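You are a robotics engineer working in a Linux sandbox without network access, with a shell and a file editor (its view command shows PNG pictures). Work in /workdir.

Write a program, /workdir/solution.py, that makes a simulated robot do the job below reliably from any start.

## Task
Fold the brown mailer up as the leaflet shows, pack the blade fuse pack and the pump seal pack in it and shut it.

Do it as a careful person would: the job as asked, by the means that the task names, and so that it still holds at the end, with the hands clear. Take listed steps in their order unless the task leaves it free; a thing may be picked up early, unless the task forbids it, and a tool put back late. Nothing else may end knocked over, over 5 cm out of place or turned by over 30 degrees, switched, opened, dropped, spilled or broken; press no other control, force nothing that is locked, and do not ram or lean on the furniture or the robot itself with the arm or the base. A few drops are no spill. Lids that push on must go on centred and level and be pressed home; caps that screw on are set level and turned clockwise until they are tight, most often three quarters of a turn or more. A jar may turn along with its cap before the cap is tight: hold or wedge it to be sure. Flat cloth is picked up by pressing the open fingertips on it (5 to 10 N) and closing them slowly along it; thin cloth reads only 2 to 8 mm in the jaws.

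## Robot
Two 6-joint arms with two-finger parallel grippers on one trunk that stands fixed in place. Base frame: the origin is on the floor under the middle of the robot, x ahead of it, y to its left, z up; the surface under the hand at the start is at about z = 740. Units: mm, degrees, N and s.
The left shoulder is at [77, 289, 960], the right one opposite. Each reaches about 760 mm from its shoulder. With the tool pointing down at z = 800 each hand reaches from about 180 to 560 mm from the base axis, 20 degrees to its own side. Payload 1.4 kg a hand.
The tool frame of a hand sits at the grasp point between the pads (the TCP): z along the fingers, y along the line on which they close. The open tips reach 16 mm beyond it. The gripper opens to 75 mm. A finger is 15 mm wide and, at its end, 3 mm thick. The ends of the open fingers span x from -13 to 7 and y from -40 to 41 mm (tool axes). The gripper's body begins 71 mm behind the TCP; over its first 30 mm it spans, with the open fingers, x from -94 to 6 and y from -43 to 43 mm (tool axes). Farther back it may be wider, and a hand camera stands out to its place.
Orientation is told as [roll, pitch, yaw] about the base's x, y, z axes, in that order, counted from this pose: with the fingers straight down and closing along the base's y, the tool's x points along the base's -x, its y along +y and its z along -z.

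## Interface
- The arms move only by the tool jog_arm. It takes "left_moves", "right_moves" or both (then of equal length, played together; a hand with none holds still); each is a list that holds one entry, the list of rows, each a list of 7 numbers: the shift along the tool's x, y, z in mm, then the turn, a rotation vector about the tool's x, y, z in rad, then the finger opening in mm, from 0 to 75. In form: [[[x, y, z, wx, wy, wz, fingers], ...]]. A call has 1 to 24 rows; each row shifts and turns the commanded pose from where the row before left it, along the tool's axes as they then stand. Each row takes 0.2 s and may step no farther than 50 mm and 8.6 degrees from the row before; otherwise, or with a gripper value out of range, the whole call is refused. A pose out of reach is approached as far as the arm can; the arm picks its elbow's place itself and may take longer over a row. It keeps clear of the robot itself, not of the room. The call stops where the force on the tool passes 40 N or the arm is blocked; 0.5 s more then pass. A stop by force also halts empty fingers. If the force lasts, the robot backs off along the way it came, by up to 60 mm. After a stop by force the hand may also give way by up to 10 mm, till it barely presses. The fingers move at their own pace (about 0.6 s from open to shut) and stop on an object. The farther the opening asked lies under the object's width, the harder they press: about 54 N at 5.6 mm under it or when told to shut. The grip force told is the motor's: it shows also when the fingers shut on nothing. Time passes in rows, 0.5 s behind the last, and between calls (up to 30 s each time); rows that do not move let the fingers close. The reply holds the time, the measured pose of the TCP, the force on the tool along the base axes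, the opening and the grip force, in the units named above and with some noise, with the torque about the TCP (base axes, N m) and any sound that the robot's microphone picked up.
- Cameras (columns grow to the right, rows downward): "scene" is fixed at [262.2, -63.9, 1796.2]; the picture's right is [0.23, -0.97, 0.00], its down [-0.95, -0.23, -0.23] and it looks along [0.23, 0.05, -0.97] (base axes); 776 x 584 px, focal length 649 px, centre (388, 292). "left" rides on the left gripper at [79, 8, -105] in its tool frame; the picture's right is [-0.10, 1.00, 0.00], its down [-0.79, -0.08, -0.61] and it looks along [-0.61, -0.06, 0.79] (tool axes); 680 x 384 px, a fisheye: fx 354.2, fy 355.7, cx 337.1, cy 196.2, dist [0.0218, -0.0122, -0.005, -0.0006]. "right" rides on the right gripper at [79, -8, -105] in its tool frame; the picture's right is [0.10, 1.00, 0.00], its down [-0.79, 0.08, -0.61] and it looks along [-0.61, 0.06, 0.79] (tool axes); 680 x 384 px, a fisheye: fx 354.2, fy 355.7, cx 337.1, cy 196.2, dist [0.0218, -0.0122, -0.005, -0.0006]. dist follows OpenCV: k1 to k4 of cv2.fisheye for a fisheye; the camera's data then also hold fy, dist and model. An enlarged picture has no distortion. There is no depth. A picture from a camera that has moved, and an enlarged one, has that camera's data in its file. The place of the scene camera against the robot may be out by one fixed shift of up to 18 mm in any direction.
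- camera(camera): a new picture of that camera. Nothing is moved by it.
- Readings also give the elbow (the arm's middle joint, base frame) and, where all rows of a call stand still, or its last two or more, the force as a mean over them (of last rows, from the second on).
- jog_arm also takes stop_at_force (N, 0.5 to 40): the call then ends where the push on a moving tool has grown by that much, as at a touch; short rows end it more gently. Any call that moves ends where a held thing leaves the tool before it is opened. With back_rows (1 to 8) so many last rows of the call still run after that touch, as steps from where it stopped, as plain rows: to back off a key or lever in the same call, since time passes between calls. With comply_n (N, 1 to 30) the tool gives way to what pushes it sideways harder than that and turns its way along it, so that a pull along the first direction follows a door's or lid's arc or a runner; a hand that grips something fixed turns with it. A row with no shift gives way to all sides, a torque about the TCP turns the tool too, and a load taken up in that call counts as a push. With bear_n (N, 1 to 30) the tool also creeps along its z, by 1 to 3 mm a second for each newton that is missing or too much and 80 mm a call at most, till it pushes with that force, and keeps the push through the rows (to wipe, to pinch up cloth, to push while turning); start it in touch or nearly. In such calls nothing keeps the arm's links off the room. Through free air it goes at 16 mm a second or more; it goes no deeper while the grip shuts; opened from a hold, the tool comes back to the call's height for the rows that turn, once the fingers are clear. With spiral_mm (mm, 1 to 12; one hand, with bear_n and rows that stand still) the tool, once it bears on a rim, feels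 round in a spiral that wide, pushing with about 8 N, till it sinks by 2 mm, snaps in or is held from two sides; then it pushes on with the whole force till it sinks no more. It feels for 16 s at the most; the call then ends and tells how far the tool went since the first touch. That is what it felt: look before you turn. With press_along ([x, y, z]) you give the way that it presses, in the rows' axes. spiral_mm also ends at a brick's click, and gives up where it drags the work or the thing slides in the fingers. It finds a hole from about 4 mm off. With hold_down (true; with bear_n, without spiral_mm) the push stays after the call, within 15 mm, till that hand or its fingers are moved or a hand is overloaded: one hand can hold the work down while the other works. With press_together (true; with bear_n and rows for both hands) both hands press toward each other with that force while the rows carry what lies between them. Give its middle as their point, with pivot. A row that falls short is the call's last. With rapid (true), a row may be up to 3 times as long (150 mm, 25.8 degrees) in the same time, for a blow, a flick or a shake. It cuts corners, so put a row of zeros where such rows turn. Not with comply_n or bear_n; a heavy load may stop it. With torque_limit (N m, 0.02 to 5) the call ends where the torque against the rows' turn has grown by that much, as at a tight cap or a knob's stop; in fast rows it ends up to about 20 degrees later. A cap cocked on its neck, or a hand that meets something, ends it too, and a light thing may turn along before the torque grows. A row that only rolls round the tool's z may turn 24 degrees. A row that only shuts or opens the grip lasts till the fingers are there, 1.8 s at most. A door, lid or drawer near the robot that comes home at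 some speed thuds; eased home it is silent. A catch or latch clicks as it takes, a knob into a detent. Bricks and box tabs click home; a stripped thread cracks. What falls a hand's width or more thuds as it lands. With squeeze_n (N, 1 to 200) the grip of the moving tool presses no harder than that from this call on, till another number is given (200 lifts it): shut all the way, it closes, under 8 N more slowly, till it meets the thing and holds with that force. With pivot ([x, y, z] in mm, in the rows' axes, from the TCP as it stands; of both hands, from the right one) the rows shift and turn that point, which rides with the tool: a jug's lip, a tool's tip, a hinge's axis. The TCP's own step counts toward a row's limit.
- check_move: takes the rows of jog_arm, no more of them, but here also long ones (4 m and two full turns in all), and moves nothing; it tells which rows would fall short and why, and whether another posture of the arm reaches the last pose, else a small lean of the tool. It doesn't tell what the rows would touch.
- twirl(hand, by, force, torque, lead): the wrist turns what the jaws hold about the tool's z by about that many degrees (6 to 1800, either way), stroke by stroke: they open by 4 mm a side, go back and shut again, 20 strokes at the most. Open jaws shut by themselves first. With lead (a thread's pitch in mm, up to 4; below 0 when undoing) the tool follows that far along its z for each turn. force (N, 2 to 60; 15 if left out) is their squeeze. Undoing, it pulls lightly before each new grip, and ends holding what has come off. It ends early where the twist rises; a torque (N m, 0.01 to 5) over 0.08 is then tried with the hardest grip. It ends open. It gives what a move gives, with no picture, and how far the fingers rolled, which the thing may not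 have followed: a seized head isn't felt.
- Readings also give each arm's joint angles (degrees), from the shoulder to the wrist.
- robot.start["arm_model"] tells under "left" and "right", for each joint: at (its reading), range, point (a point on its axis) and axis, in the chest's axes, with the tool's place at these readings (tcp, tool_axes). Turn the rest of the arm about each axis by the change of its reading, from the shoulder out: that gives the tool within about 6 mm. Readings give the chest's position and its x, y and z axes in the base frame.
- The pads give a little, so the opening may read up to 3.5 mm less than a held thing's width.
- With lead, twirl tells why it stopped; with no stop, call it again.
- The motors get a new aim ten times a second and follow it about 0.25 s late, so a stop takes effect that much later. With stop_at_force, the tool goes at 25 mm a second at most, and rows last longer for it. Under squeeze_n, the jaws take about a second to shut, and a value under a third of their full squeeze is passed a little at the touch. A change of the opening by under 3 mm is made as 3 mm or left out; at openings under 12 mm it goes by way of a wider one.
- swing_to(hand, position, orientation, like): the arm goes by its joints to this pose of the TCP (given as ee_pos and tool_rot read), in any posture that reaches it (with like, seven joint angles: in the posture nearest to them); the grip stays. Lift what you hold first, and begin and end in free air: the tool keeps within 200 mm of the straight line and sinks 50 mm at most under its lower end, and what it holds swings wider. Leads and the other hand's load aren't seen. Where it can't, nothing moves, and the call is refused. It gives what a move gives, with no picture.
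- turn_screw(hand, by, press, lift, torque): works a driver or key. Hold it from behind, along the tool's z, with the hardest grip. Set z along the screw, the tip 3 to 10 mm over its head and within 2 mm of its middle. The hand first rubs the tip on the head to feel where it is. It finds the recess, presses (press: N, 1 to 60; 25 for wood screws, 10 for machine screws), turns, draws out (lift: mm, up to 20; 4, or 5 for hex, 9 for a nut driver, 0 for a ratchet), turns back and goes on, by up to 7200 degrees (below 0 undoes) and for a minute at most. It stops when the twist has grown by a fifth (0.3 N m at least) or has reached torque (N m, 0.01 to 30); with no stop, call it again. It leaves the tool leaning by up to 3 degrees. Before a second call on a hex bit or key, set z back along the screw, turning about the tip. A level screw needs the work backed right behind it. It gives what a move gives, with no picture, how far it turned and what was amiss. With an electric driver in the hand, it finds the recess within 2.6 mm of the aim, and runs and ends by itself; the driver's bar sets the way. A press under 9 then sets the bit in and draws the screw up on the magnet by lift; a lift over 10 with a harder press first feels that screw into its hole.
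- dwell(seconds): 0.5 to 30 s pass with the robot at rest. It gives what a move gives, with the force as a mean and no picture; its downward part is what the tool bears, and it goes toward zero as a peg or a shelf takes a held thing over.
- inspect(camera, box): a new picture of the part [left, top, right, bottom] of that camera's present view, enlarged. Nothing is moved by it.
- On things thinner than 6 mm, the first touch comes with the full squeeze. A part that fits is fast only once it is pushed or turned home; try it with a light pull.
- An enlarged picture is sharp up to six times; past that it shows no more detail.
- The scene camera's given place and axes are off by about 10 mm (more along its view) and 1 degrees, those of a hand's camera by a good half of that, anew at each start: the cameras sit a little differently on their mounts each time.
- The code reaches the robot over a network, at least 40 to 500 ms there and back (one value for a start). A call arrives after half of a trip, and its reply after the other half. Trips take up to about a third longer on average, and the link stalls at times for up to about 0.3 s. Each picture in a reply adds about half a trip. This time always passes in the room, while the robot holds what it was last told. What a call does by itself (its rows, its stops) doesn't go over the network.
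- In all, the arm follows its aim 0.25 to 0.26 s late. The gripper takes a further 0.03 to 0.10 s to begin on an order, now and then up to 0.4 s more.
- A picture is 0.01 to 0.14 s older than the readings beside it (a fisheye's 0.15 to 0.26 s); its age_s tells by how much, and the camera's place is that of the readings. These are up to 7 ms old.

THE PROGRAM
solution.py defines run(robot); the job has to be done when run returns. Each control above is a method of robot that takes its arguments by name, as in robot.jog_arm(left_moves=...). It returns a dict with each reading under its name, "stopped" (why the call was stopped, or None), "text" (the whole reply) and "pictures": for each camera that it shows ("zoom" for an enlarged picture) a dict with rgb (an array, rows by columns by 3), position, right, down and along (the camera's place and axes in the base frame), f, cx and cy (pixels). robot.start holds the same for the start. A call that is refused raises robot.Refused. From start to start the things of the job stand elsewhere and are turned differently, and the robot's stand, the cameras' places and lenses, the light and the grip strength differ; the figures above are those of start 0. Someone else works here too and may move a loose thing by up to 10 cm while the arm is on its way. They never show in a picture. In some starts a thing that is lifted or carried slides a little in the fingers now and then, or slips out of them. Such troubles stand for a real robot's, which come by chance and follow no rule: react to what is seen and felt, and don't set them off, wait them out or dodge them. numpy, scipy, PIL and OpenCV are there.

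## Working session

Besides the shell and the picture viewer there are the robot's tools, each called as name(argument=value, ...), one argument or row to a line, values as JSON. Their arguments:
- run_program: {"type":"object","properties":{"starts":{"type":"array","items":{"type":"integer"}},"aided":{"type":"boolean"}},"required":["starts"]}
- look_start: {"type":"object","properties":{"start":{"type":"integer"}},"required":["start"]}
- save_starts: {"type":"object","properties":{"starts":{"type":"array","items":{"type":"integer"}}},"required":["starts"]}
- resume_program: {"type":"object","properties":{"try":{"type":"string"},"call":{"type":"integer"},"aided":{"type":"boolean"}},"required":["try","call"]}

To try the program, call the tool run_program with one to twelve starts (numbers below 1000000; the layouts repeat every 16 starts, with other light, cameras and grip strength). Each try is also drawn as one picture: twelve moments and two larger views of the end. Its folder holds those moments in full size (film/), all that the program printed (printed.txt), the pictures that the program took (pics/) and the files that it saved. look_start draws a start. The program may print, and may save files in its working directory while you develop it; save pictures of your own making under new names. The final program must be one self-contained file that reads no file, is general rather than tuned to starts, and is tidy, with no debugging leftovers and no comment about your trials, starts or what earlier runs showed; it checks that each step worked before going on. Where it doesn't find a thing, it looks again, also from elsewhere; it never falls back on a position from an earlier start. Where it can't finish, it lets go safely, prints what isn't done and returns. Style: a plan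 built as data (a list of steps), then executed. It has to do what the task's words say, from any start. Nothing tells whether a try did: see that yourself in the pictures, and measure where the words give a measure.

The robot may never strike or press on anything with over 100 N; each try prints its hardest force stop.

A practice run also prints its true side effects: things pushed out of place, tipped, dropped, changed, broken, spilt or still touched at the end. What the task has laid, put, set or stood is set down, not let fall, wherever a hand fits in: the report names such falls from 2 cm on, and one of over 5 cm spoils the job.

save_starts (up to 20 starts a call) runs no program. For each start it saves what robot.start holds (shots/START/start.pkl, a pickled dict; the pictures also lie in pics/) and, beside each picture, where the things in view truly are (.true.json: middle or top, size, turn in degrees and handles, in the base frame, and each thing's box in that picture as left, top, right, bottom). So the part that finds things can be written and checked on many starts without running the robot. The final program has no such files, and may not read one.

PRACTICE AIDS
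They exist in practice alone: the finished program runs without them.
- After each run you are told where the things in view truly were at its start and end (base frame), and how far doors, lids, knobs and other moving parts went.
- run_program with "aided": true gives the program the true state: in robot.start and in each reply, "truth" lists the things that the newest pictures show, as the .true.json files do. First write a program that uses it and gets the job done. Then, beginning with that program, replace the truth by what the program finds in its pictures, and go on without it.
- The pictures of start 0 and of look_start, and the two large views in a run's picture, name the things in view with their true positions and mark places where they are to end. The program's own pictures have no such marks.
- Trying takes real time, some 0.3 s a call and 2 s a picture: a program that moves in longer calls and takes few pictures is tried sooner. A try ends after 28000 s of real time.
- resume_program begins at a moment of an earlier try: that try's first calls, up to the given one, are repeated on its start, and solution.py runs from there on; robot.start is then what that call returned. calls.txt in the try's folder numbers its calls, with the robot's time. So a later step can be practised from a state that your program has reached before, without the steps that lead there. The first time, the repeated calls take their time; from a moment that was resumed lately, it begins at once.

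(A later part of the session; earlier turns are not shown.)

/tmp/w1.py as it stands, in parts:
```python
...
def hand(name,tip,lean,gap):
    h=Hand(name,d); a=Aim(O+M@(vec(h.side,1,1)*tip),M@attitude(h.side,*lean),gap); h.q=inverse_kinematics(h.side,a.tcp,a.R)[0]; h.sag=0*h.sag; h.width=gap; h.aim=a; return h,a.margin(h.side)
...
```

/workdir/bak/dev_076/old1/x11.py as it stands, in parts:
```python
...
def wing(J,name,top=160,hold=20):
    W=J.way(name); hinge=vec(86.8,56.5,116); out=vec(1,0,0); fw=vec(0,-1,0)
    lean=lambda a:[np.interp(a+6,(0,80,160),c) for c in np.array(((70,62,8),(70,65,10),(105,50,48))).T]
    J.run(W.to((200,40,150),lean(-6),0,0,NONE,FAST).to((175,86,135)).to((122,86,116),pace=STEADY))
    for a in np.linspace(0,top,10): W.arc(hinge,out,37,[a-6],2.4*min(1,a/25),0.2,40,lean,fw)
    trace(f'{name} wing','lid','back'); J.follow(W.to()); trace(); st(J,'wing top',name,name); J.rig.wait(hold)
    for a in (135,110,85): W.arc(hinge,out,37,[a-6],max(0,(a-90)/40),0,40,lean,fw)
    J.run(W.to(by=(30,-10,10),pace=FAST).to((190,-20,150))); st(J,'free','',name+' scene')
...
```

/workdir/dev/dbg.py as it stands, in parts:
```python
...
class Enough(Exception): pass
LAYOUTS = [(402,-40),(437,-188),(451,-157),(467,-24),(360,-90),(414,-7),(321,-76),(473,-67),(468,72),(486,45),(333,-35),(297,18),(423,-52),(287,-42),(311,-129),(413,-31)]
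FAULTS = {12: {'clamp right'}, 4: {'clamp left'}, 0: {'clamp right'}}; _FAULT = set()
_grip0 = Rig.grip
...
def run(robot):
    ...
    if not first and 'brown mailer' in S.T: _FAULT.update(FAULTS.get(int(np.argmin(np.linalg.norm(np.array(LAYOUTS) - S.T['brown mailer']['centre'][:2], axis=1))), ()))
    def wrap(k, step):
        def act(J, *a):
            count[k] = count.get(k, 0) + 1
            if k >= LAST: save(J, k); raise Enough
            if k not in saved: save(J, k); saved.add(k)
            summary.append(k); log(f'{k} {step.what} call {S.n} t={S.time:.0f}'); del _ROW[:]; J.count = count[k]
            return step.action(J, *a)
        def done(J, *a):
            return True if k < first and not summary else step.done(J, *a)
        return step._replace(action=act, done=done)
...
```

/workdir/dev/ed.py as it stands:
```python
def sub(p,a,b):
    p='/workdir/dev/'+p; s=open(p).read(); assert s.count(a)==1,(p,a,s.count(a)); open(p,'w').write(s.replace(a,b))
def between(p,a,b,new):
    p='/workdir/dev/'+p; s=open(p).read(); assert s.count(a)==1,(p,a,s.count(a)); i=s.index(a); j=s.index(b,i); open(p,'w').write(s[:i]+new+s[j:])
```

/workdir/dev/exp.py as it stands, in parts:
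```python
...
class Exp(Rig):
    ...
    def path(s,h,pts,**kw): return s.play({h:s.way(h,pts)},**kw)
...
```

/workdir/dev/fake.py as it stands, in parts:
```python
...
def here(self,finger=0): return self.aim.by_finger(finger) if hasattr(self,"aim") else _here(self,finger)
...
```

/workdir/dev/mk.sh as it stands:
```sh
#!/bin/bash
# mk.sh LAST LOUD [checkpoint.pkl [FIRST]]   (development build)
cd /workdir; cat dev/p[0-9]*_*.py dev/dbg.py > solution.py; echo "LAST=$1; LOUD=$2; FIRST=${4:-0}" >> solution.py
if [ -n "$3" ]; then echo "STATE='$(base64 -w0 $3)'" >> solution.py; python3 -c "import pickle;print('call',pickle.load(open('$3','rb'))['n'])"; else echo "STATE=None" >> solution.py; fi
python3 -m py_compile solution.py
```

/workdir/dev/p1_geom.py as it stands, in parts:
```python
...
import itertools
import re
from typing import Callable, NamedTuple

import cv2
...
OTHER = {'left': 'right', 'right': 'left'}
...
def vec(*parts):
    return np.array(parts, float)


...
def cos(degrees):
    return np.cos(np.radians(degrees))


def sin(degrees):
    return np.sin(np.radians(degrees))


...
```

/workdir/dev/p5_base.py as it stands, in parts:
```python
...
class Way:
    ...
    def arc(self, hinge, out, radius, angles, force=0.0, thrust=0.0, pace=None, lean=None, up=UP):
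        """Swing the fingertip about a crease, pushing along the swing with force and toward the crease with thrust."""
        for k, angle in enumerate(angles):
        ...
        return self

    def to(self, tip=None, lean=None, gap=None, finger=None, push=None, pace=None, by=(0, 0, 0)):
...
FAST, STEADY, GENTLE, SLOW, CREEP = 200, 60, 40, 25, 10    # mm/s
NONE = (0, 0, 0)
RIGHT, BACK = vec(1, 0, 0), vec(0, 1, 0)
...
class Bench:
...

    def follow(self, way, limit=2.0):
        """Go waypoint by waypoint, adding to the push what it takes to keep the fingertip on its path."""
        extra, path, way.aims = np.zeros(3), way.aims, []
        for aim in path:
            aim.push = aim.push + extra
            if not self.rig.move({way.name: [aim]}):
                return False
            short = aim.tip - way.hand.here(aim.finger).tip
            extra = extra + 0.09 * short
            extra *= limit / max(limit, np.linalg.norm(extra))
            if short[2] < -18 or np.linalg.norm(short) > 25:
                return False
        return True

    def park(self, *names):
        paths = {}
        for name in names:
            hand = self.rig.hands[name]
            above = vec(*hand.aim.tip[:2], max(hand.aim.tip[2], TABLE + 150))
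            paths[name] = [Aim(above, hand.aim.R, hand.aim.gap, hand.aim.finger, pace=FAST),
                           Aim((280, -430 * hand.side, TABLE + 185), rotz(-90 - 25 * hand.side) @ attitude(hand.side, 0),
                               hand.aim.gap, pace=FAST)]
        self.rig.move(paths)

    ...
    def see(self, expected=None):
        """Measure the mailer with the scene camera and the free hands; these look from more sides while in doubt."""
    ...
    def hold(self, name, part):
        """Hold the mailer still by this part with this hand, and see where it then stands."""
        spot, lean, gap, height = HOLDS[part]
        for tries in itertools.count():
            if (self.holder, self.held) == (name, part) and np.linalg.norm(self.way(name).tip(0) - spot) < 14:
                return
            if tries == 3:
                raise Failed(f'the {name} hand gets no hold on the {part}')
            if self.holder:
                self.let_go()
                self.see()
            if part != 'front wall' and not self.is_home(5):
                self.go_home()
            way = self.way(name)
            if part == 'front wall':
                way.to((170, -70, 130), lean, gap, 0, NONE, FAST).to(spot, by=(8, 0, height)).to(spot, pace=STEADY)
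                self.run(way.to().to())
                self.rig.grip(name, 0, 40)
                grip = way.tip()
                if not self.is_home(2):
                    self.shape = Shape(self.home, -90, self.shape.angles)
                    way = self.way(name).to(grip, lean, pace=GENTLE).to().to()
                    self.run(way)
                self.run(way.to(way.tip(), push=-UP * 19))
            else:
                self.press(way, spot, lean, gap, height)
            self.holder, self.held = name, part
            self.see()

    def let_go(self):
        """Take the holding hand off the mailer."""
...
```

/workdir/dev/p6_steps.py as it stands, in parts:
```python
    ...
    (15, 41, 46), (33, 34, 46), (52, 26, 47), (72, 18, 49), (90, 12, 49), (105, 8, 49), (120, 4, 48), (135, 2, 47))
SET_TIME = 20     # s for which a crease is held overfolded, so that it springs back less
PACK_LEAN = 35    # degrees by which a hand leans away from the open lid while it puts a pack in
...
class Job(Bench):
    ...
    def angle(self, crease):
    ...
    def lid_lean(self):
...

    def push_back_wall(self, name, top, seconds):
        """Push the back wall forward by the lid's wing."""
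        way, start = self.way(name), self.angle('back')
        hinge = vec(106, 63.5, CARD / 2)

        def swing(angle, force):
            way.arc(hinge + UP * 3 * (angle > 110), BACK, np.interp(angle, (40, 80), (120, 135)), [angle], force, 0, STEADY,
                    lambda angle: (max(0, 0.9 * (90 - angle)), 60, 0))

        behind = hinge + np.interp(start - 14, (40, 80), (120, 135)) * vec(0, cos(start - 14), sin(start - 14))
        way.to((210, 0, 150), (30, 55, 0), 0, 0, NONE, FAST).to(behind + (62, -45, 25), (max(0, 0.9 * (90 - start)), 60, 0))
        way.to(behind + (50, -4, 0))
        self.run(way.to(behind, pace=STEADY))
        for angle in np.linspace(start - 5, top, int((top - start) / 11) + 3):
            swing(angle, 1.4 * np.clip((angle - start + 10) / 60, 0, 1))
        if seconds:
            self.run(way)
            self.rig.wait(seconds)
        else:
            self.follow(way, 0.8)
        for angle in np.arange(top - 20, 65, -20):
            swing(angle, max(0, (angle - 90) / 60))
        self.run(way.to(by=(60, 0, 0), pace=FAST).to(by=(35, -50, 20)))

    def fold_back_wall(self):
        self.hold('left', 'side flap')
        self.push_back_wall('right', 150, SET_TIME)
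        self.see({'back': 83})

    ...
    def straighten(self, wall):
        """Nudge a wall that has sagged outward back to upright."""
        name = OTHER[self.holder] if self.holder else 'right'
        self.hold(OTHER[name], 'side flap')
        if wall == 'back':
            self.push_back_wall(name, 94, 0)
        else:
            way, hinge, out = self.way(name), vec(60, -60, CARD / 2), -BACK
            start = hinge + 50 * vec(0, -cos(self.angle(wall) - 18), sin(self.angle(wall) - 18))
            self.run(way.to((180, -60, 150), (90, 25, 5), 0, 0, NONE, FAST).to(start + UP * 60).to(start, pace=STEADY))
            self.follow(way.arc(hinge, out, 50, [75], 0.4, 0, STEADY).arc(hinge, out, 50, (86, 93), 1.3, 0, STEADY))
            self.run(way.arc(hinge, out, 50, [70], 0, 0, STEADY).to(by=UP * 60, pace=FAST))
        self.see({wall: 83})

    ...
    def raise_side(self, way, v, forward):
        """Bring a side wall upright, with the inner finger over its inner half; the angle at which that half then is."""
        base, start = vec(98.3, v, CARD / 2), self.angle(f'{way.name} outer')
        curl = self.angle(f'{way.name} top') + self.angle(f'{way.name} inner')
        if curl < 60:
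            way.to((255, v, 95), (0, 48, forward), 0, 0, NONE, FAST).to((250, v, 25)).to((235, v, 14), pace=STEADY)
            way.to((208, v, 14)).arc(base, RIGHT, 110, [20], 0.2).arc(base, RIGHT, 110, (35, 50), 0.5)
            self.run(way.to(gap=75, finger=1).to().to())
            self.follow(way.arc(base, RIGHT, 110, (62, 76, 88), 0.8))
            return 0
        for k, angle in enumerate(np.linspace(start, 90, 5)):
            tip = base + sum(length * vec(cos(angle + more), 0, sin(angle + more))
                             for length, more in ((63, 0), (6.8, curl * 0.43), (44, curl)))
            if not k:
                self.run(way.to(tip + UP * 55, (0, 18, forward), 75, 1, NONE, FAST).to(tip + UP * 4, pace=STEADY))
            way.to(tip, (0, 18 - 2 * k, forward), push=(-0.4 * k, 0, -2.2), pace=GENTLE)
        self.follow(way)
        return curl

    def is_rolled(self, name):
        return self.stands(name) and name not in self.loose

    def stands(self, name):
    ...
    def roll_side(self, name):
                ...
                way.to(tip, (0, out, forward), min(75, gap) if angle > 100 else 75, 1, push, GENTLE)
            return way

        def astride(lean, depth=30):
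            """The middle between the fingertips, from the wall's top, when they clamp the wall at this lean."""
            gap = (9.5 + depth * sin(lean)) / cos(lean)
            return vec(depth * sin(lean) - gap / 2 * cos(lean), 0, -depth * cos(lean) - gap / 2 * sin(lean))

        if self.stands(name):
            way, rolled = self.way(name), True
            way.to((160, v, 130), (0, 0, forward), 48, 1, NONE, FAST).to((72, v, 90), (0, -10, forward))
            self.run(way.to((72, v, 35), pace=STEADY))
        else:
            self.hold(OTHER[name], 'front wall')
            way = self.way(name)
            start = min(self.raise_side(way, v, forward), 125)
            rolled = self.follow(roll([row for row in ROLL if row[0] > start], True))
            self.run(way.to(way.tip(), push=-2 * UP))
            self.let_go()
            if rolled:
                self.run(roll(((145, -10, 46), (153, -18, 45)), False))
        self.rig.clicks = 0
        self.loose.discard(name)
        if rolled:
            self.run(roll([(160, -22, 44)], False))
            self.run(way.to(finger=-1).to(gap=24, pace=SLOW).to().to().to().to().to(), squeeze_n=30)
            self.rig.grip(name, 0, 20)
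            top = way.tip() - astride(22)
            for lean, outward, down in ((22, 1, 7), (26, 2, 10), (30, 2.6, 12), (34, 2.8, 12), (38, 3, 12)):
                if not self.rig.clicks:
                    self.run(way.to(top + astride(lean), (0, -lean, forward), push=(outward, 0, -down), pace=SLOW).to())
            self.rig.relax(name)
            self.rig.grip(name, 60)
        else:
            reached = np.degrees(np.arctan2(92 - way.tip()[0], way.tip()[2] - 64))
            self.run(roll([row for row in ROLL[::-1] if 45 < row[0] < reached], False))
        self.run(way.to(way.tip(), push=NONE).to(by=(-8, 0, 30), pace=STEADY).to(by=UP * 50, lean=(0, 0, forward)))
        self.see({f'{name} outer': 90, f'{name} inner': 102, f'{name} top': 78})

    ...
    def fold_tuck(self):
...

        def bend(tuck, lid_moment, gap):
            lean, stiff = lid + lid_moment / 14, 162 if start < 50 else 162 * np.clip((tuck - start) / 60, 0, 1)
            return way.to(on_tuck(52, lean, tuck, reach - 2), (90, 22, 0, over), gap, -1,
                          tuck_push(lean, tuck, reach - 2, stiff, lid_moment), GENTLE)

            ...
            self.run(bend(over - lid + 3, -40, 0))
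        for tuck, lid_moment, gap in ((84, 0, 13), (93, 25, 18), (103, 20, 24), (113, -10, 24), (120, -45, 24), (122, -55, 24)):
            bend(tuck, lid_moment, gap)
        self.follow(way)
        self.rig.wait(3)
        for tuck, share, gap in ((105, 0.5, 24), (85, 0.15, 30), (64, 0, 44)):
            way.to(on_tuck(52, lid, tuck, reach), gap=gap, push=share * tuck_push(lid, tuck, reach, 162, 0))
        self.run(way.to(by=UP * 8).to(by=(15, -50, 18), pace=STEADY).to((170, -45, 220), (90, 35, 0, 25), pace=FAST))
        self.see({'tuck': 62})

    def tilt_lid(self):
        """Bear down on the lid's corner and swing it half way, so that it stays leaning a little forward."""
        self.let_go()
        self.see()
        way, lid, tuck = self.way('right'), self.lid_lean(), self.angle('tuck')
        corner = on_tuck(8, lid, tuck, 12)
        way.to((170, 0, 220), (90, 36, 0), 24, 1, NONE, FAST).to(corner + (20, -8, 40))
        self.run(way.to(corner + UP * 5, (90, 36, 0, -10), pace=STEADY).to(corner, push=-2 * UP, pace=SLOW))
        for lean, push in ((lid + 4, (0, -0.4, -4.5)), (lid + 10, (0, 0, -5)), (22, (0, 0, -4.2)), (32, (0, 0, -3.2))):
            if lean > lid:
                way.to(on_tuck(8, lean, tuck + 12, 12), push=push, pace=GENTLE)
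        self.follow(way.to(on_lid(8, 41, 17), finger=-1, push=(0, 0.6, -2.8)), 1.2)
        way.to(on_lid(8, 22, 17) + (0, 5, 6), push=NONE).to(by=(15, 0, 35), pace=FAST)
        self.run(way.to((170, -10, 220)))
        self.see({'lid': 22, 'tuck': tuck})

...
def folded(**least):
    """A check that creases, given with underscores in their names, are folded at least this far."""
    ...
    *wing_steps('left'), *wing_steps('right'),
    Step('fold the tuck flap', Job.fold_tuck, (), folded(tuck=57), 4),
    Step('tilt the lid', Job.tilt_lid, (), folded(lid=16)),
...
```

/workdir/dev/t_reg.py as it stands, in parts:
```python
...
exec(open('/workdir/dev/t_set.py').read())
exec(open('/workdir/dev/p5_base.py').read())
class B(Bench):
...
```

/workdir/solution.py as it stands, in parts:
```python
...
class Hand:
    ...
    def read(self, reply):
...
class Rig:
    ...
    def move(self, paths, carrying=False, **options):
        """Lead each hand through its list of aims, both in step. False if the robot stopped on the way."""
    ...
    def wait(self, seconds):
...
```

View /tmp/m.png

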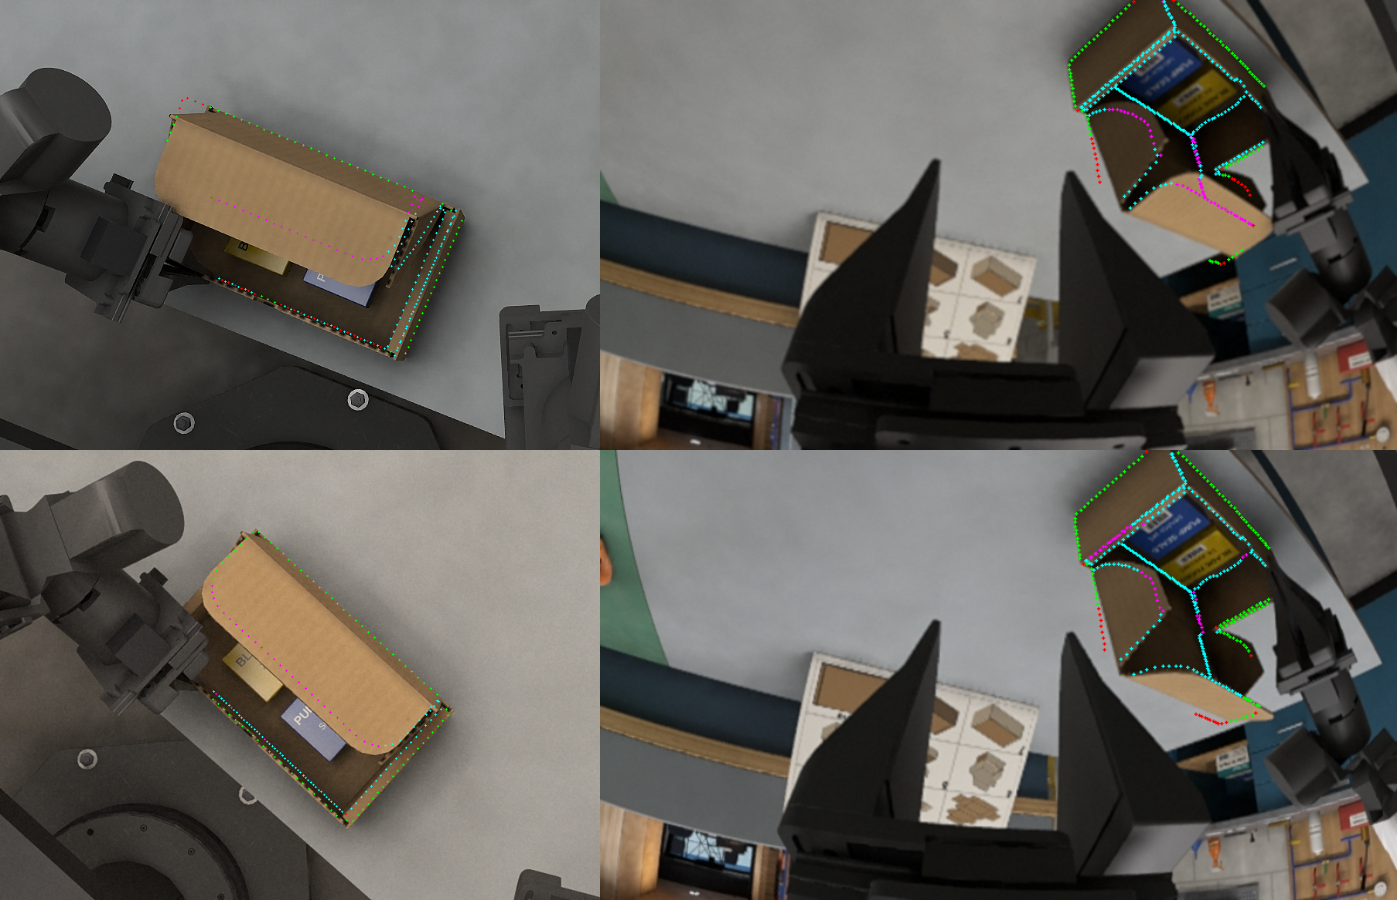

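```bash
cd /workdir && python3 - <<'E'
exec(open('dev/ed.py').read())
sub('p1_geom.py',"import re\n","import re\nfrom contextlib import contextmanager\n")
between('p5_base.py',"    def follow(self, way, limit=2.0):","    def park(",'''    def follow(self, way, limit=2.0, patience=0):
        """Go waypoint by waypoint, adding to the push what it takes to keep the fingertip on its path.
        patience: so many more times it tries for a waypoint that it falls short of."""
        extra, path, way.aims = np.zeros(3), way.aims, []
        for aim in path:
            planned = aim.push
            for _ in range(1 + patience):
                aim.push = planned + extra
                if not self.rig.move({way.name: [aim]}):
                    return False
                short = aim.tip - way.hand.here(aim.finger).tip
                extra = extra + 0.09 * short
                extra *= limit / max(limit, np.linalg.norm(extra))
                if short[2] < -18 or np.linalg.norm(short) > 25:
                    return False
                if np.linalg.norm(short) < 4.5:
                    break
        return True

''')
sub('p6_steps.py','''    def push_back_wall(self, name, top, seconds):
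        """Push the back wall forward by the lid's wing."""''','''    @contextmanager
    def back_wall_at(self, name, top):
        """Keep the back wall pushed forward to this angle, by the lid's wing."""''')
sub('p6_steps.py','''        if seconds:
            self.run(way)
            self.rig.wait(seconds)
        else:
            self.follow(way, 0.8)
''','''        self.follow(way, 0.8)
        yield
''')
sub('p6_steps.py',"        self.push_back_wall('right', 150, SET_TIME)\n","        with self.back_wall_at('right', 157):\n            self.rig.wait(SET_TIME)\n")
sub('p6_steps.py',"            self.push_back_wall(name, 94, 0)\n","            with self.back_wall_at(name, 96):\n                self.rig.wait(1)\n")
between('p6_steps.py',"        for k, angle in enumerate(np.linspace(start, 90, 5)):","    def is_rolled(",'''        base += 3 * RIGHT
        foot = base + 52 * vec(cos(start - 10), 0, sin(start - 10))
        self.run(way.to(foot + (25, 0, 65), (0, 48, forward), 75, -1, NONE, FAST).to(foot + (20, 0, 15)).to(foot, pace=STEADY))
        self.follow(way.arc(base, RIGHT, 52, np.linspace(start, 90, 5), 1.5, 0, GENTLE,
                            lambda angle: (0, min(48, 115 - angle), forward)))
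        self.run(way.to(lean=(0, 10, forward), gap=60))
        return 100

''')
sub('p6_steps.py',"            start = min(self.raise_side(way, v, forward), 125)\n","            start = self.raise_side(way, v, forward)\n")
sub('p6_steps.py','''            for lean, outward, down in ((22, 1, 7), (26, 2, 10), (30, 2.6, 12), (34, 2.8, 12), (38, 3, 12)):
                if not self.rig.clicks:
                    self.run(way.to(top + astride(lean), (0, -lean, forward), push=(outward, 0, -down), pace=SLOW).to())
''','''            clamp(top, CLAMP[:2])
            if not self.rig.clicks:    # a back wall that leans outward lifts its ear against the top of the side wall
                with self.back_wall_at(OTHER[name], 94):
                    clamp(top, CLAMP[1:])
''')
sub('p6_steps.py','''        if self.stands(name):
            way, rolled''','''        def clamp(top, rows):
            for lean, outward, down in rows:
                if not self.rig.clicks:
                    self.run(way.to(top + astride(lean), (0, -lean, forward), push=(outward, 0, -down), pace=SLOW).to())

        if self.stands(name):
            way, rolled''')
sub('p6_steps.py',"SET_TIME = 20 ","""CLAMP = (    # inward lean of the tool, and its push outward and down, while it works a side wall's tabs in
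    (22, 1, 7), (26, 2, 10), (30, 2.6, 12), (34, 2.8, 12), (38, 3, 12))
SET_TIME = 20 """)
sub('p6_steps.py',"162 if start < 50 else 162 * np.clip((tuck - start) / 60, 0, 1)","172 if start < 50 else 172 * np.clip((tuck - start) / 60, 0, 1)")
sub('p6_steps.py',"""            bend(tuck, lid_moment, gap)
        self.follow(way)
""","""            bend(tuck, lid_moment, gap)
        self.follow(way, 3.5, 3)
""")
sub('p6_steps.py',"        self.see({'tuck': 62})\n","        self.let_go()\n        self.see({'lid': self.angle('lid') + 3, 'tuck': 72})\n")
sub('p6_steps.py',"""        self.let_go()
        self.see()
        way, lid, tuck = self.way('right'), self.lid_lean(), self.angle('tuck')""","""        way, lid, tuck = self.way('right'), self.lid_lean(), self.angle('tuck')""")
sub('p6_steps.py',"folded(tuck=57), 4)","folded(tuck=68), 4)")
sub('dbg.py',"FAULTS = {12: {'clamp right'}, 4: {'clamp left'}, 0: {'clamp right'}}; _FAULT = set()","FAULTS = {}; _FAULT = set()")
sub('dbg.py',"    def wrap(k, step):\n","    _FAULT.update(globals().get('FAULT', ()))\n    def wrap(k, step):\n")
E
dev/mk.sh 99 0 && OMP_NUM_THREADS=1 python3 dev/fake.py 3 | grep -v 'body vs'; dev/mk.sh 21 0 runs/077_start4/ck_19.pkl; echo "FAULT={'clamp right'}" >> solution.py
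```

```text
  !! fold_front_wall:1390 right motor vs tuck 8 wp8
  !! fold_tuck:1606 right ik -9  wp2 q=[ 26.3  49.4  30.   96.6  67.3 -61.6]
steps 0 3 3 4 6 7 8 10 12 14 16 18 19 20 21 22 23 24 25 26 27 28 29 30 31 32 DONE t=895
call 327
```

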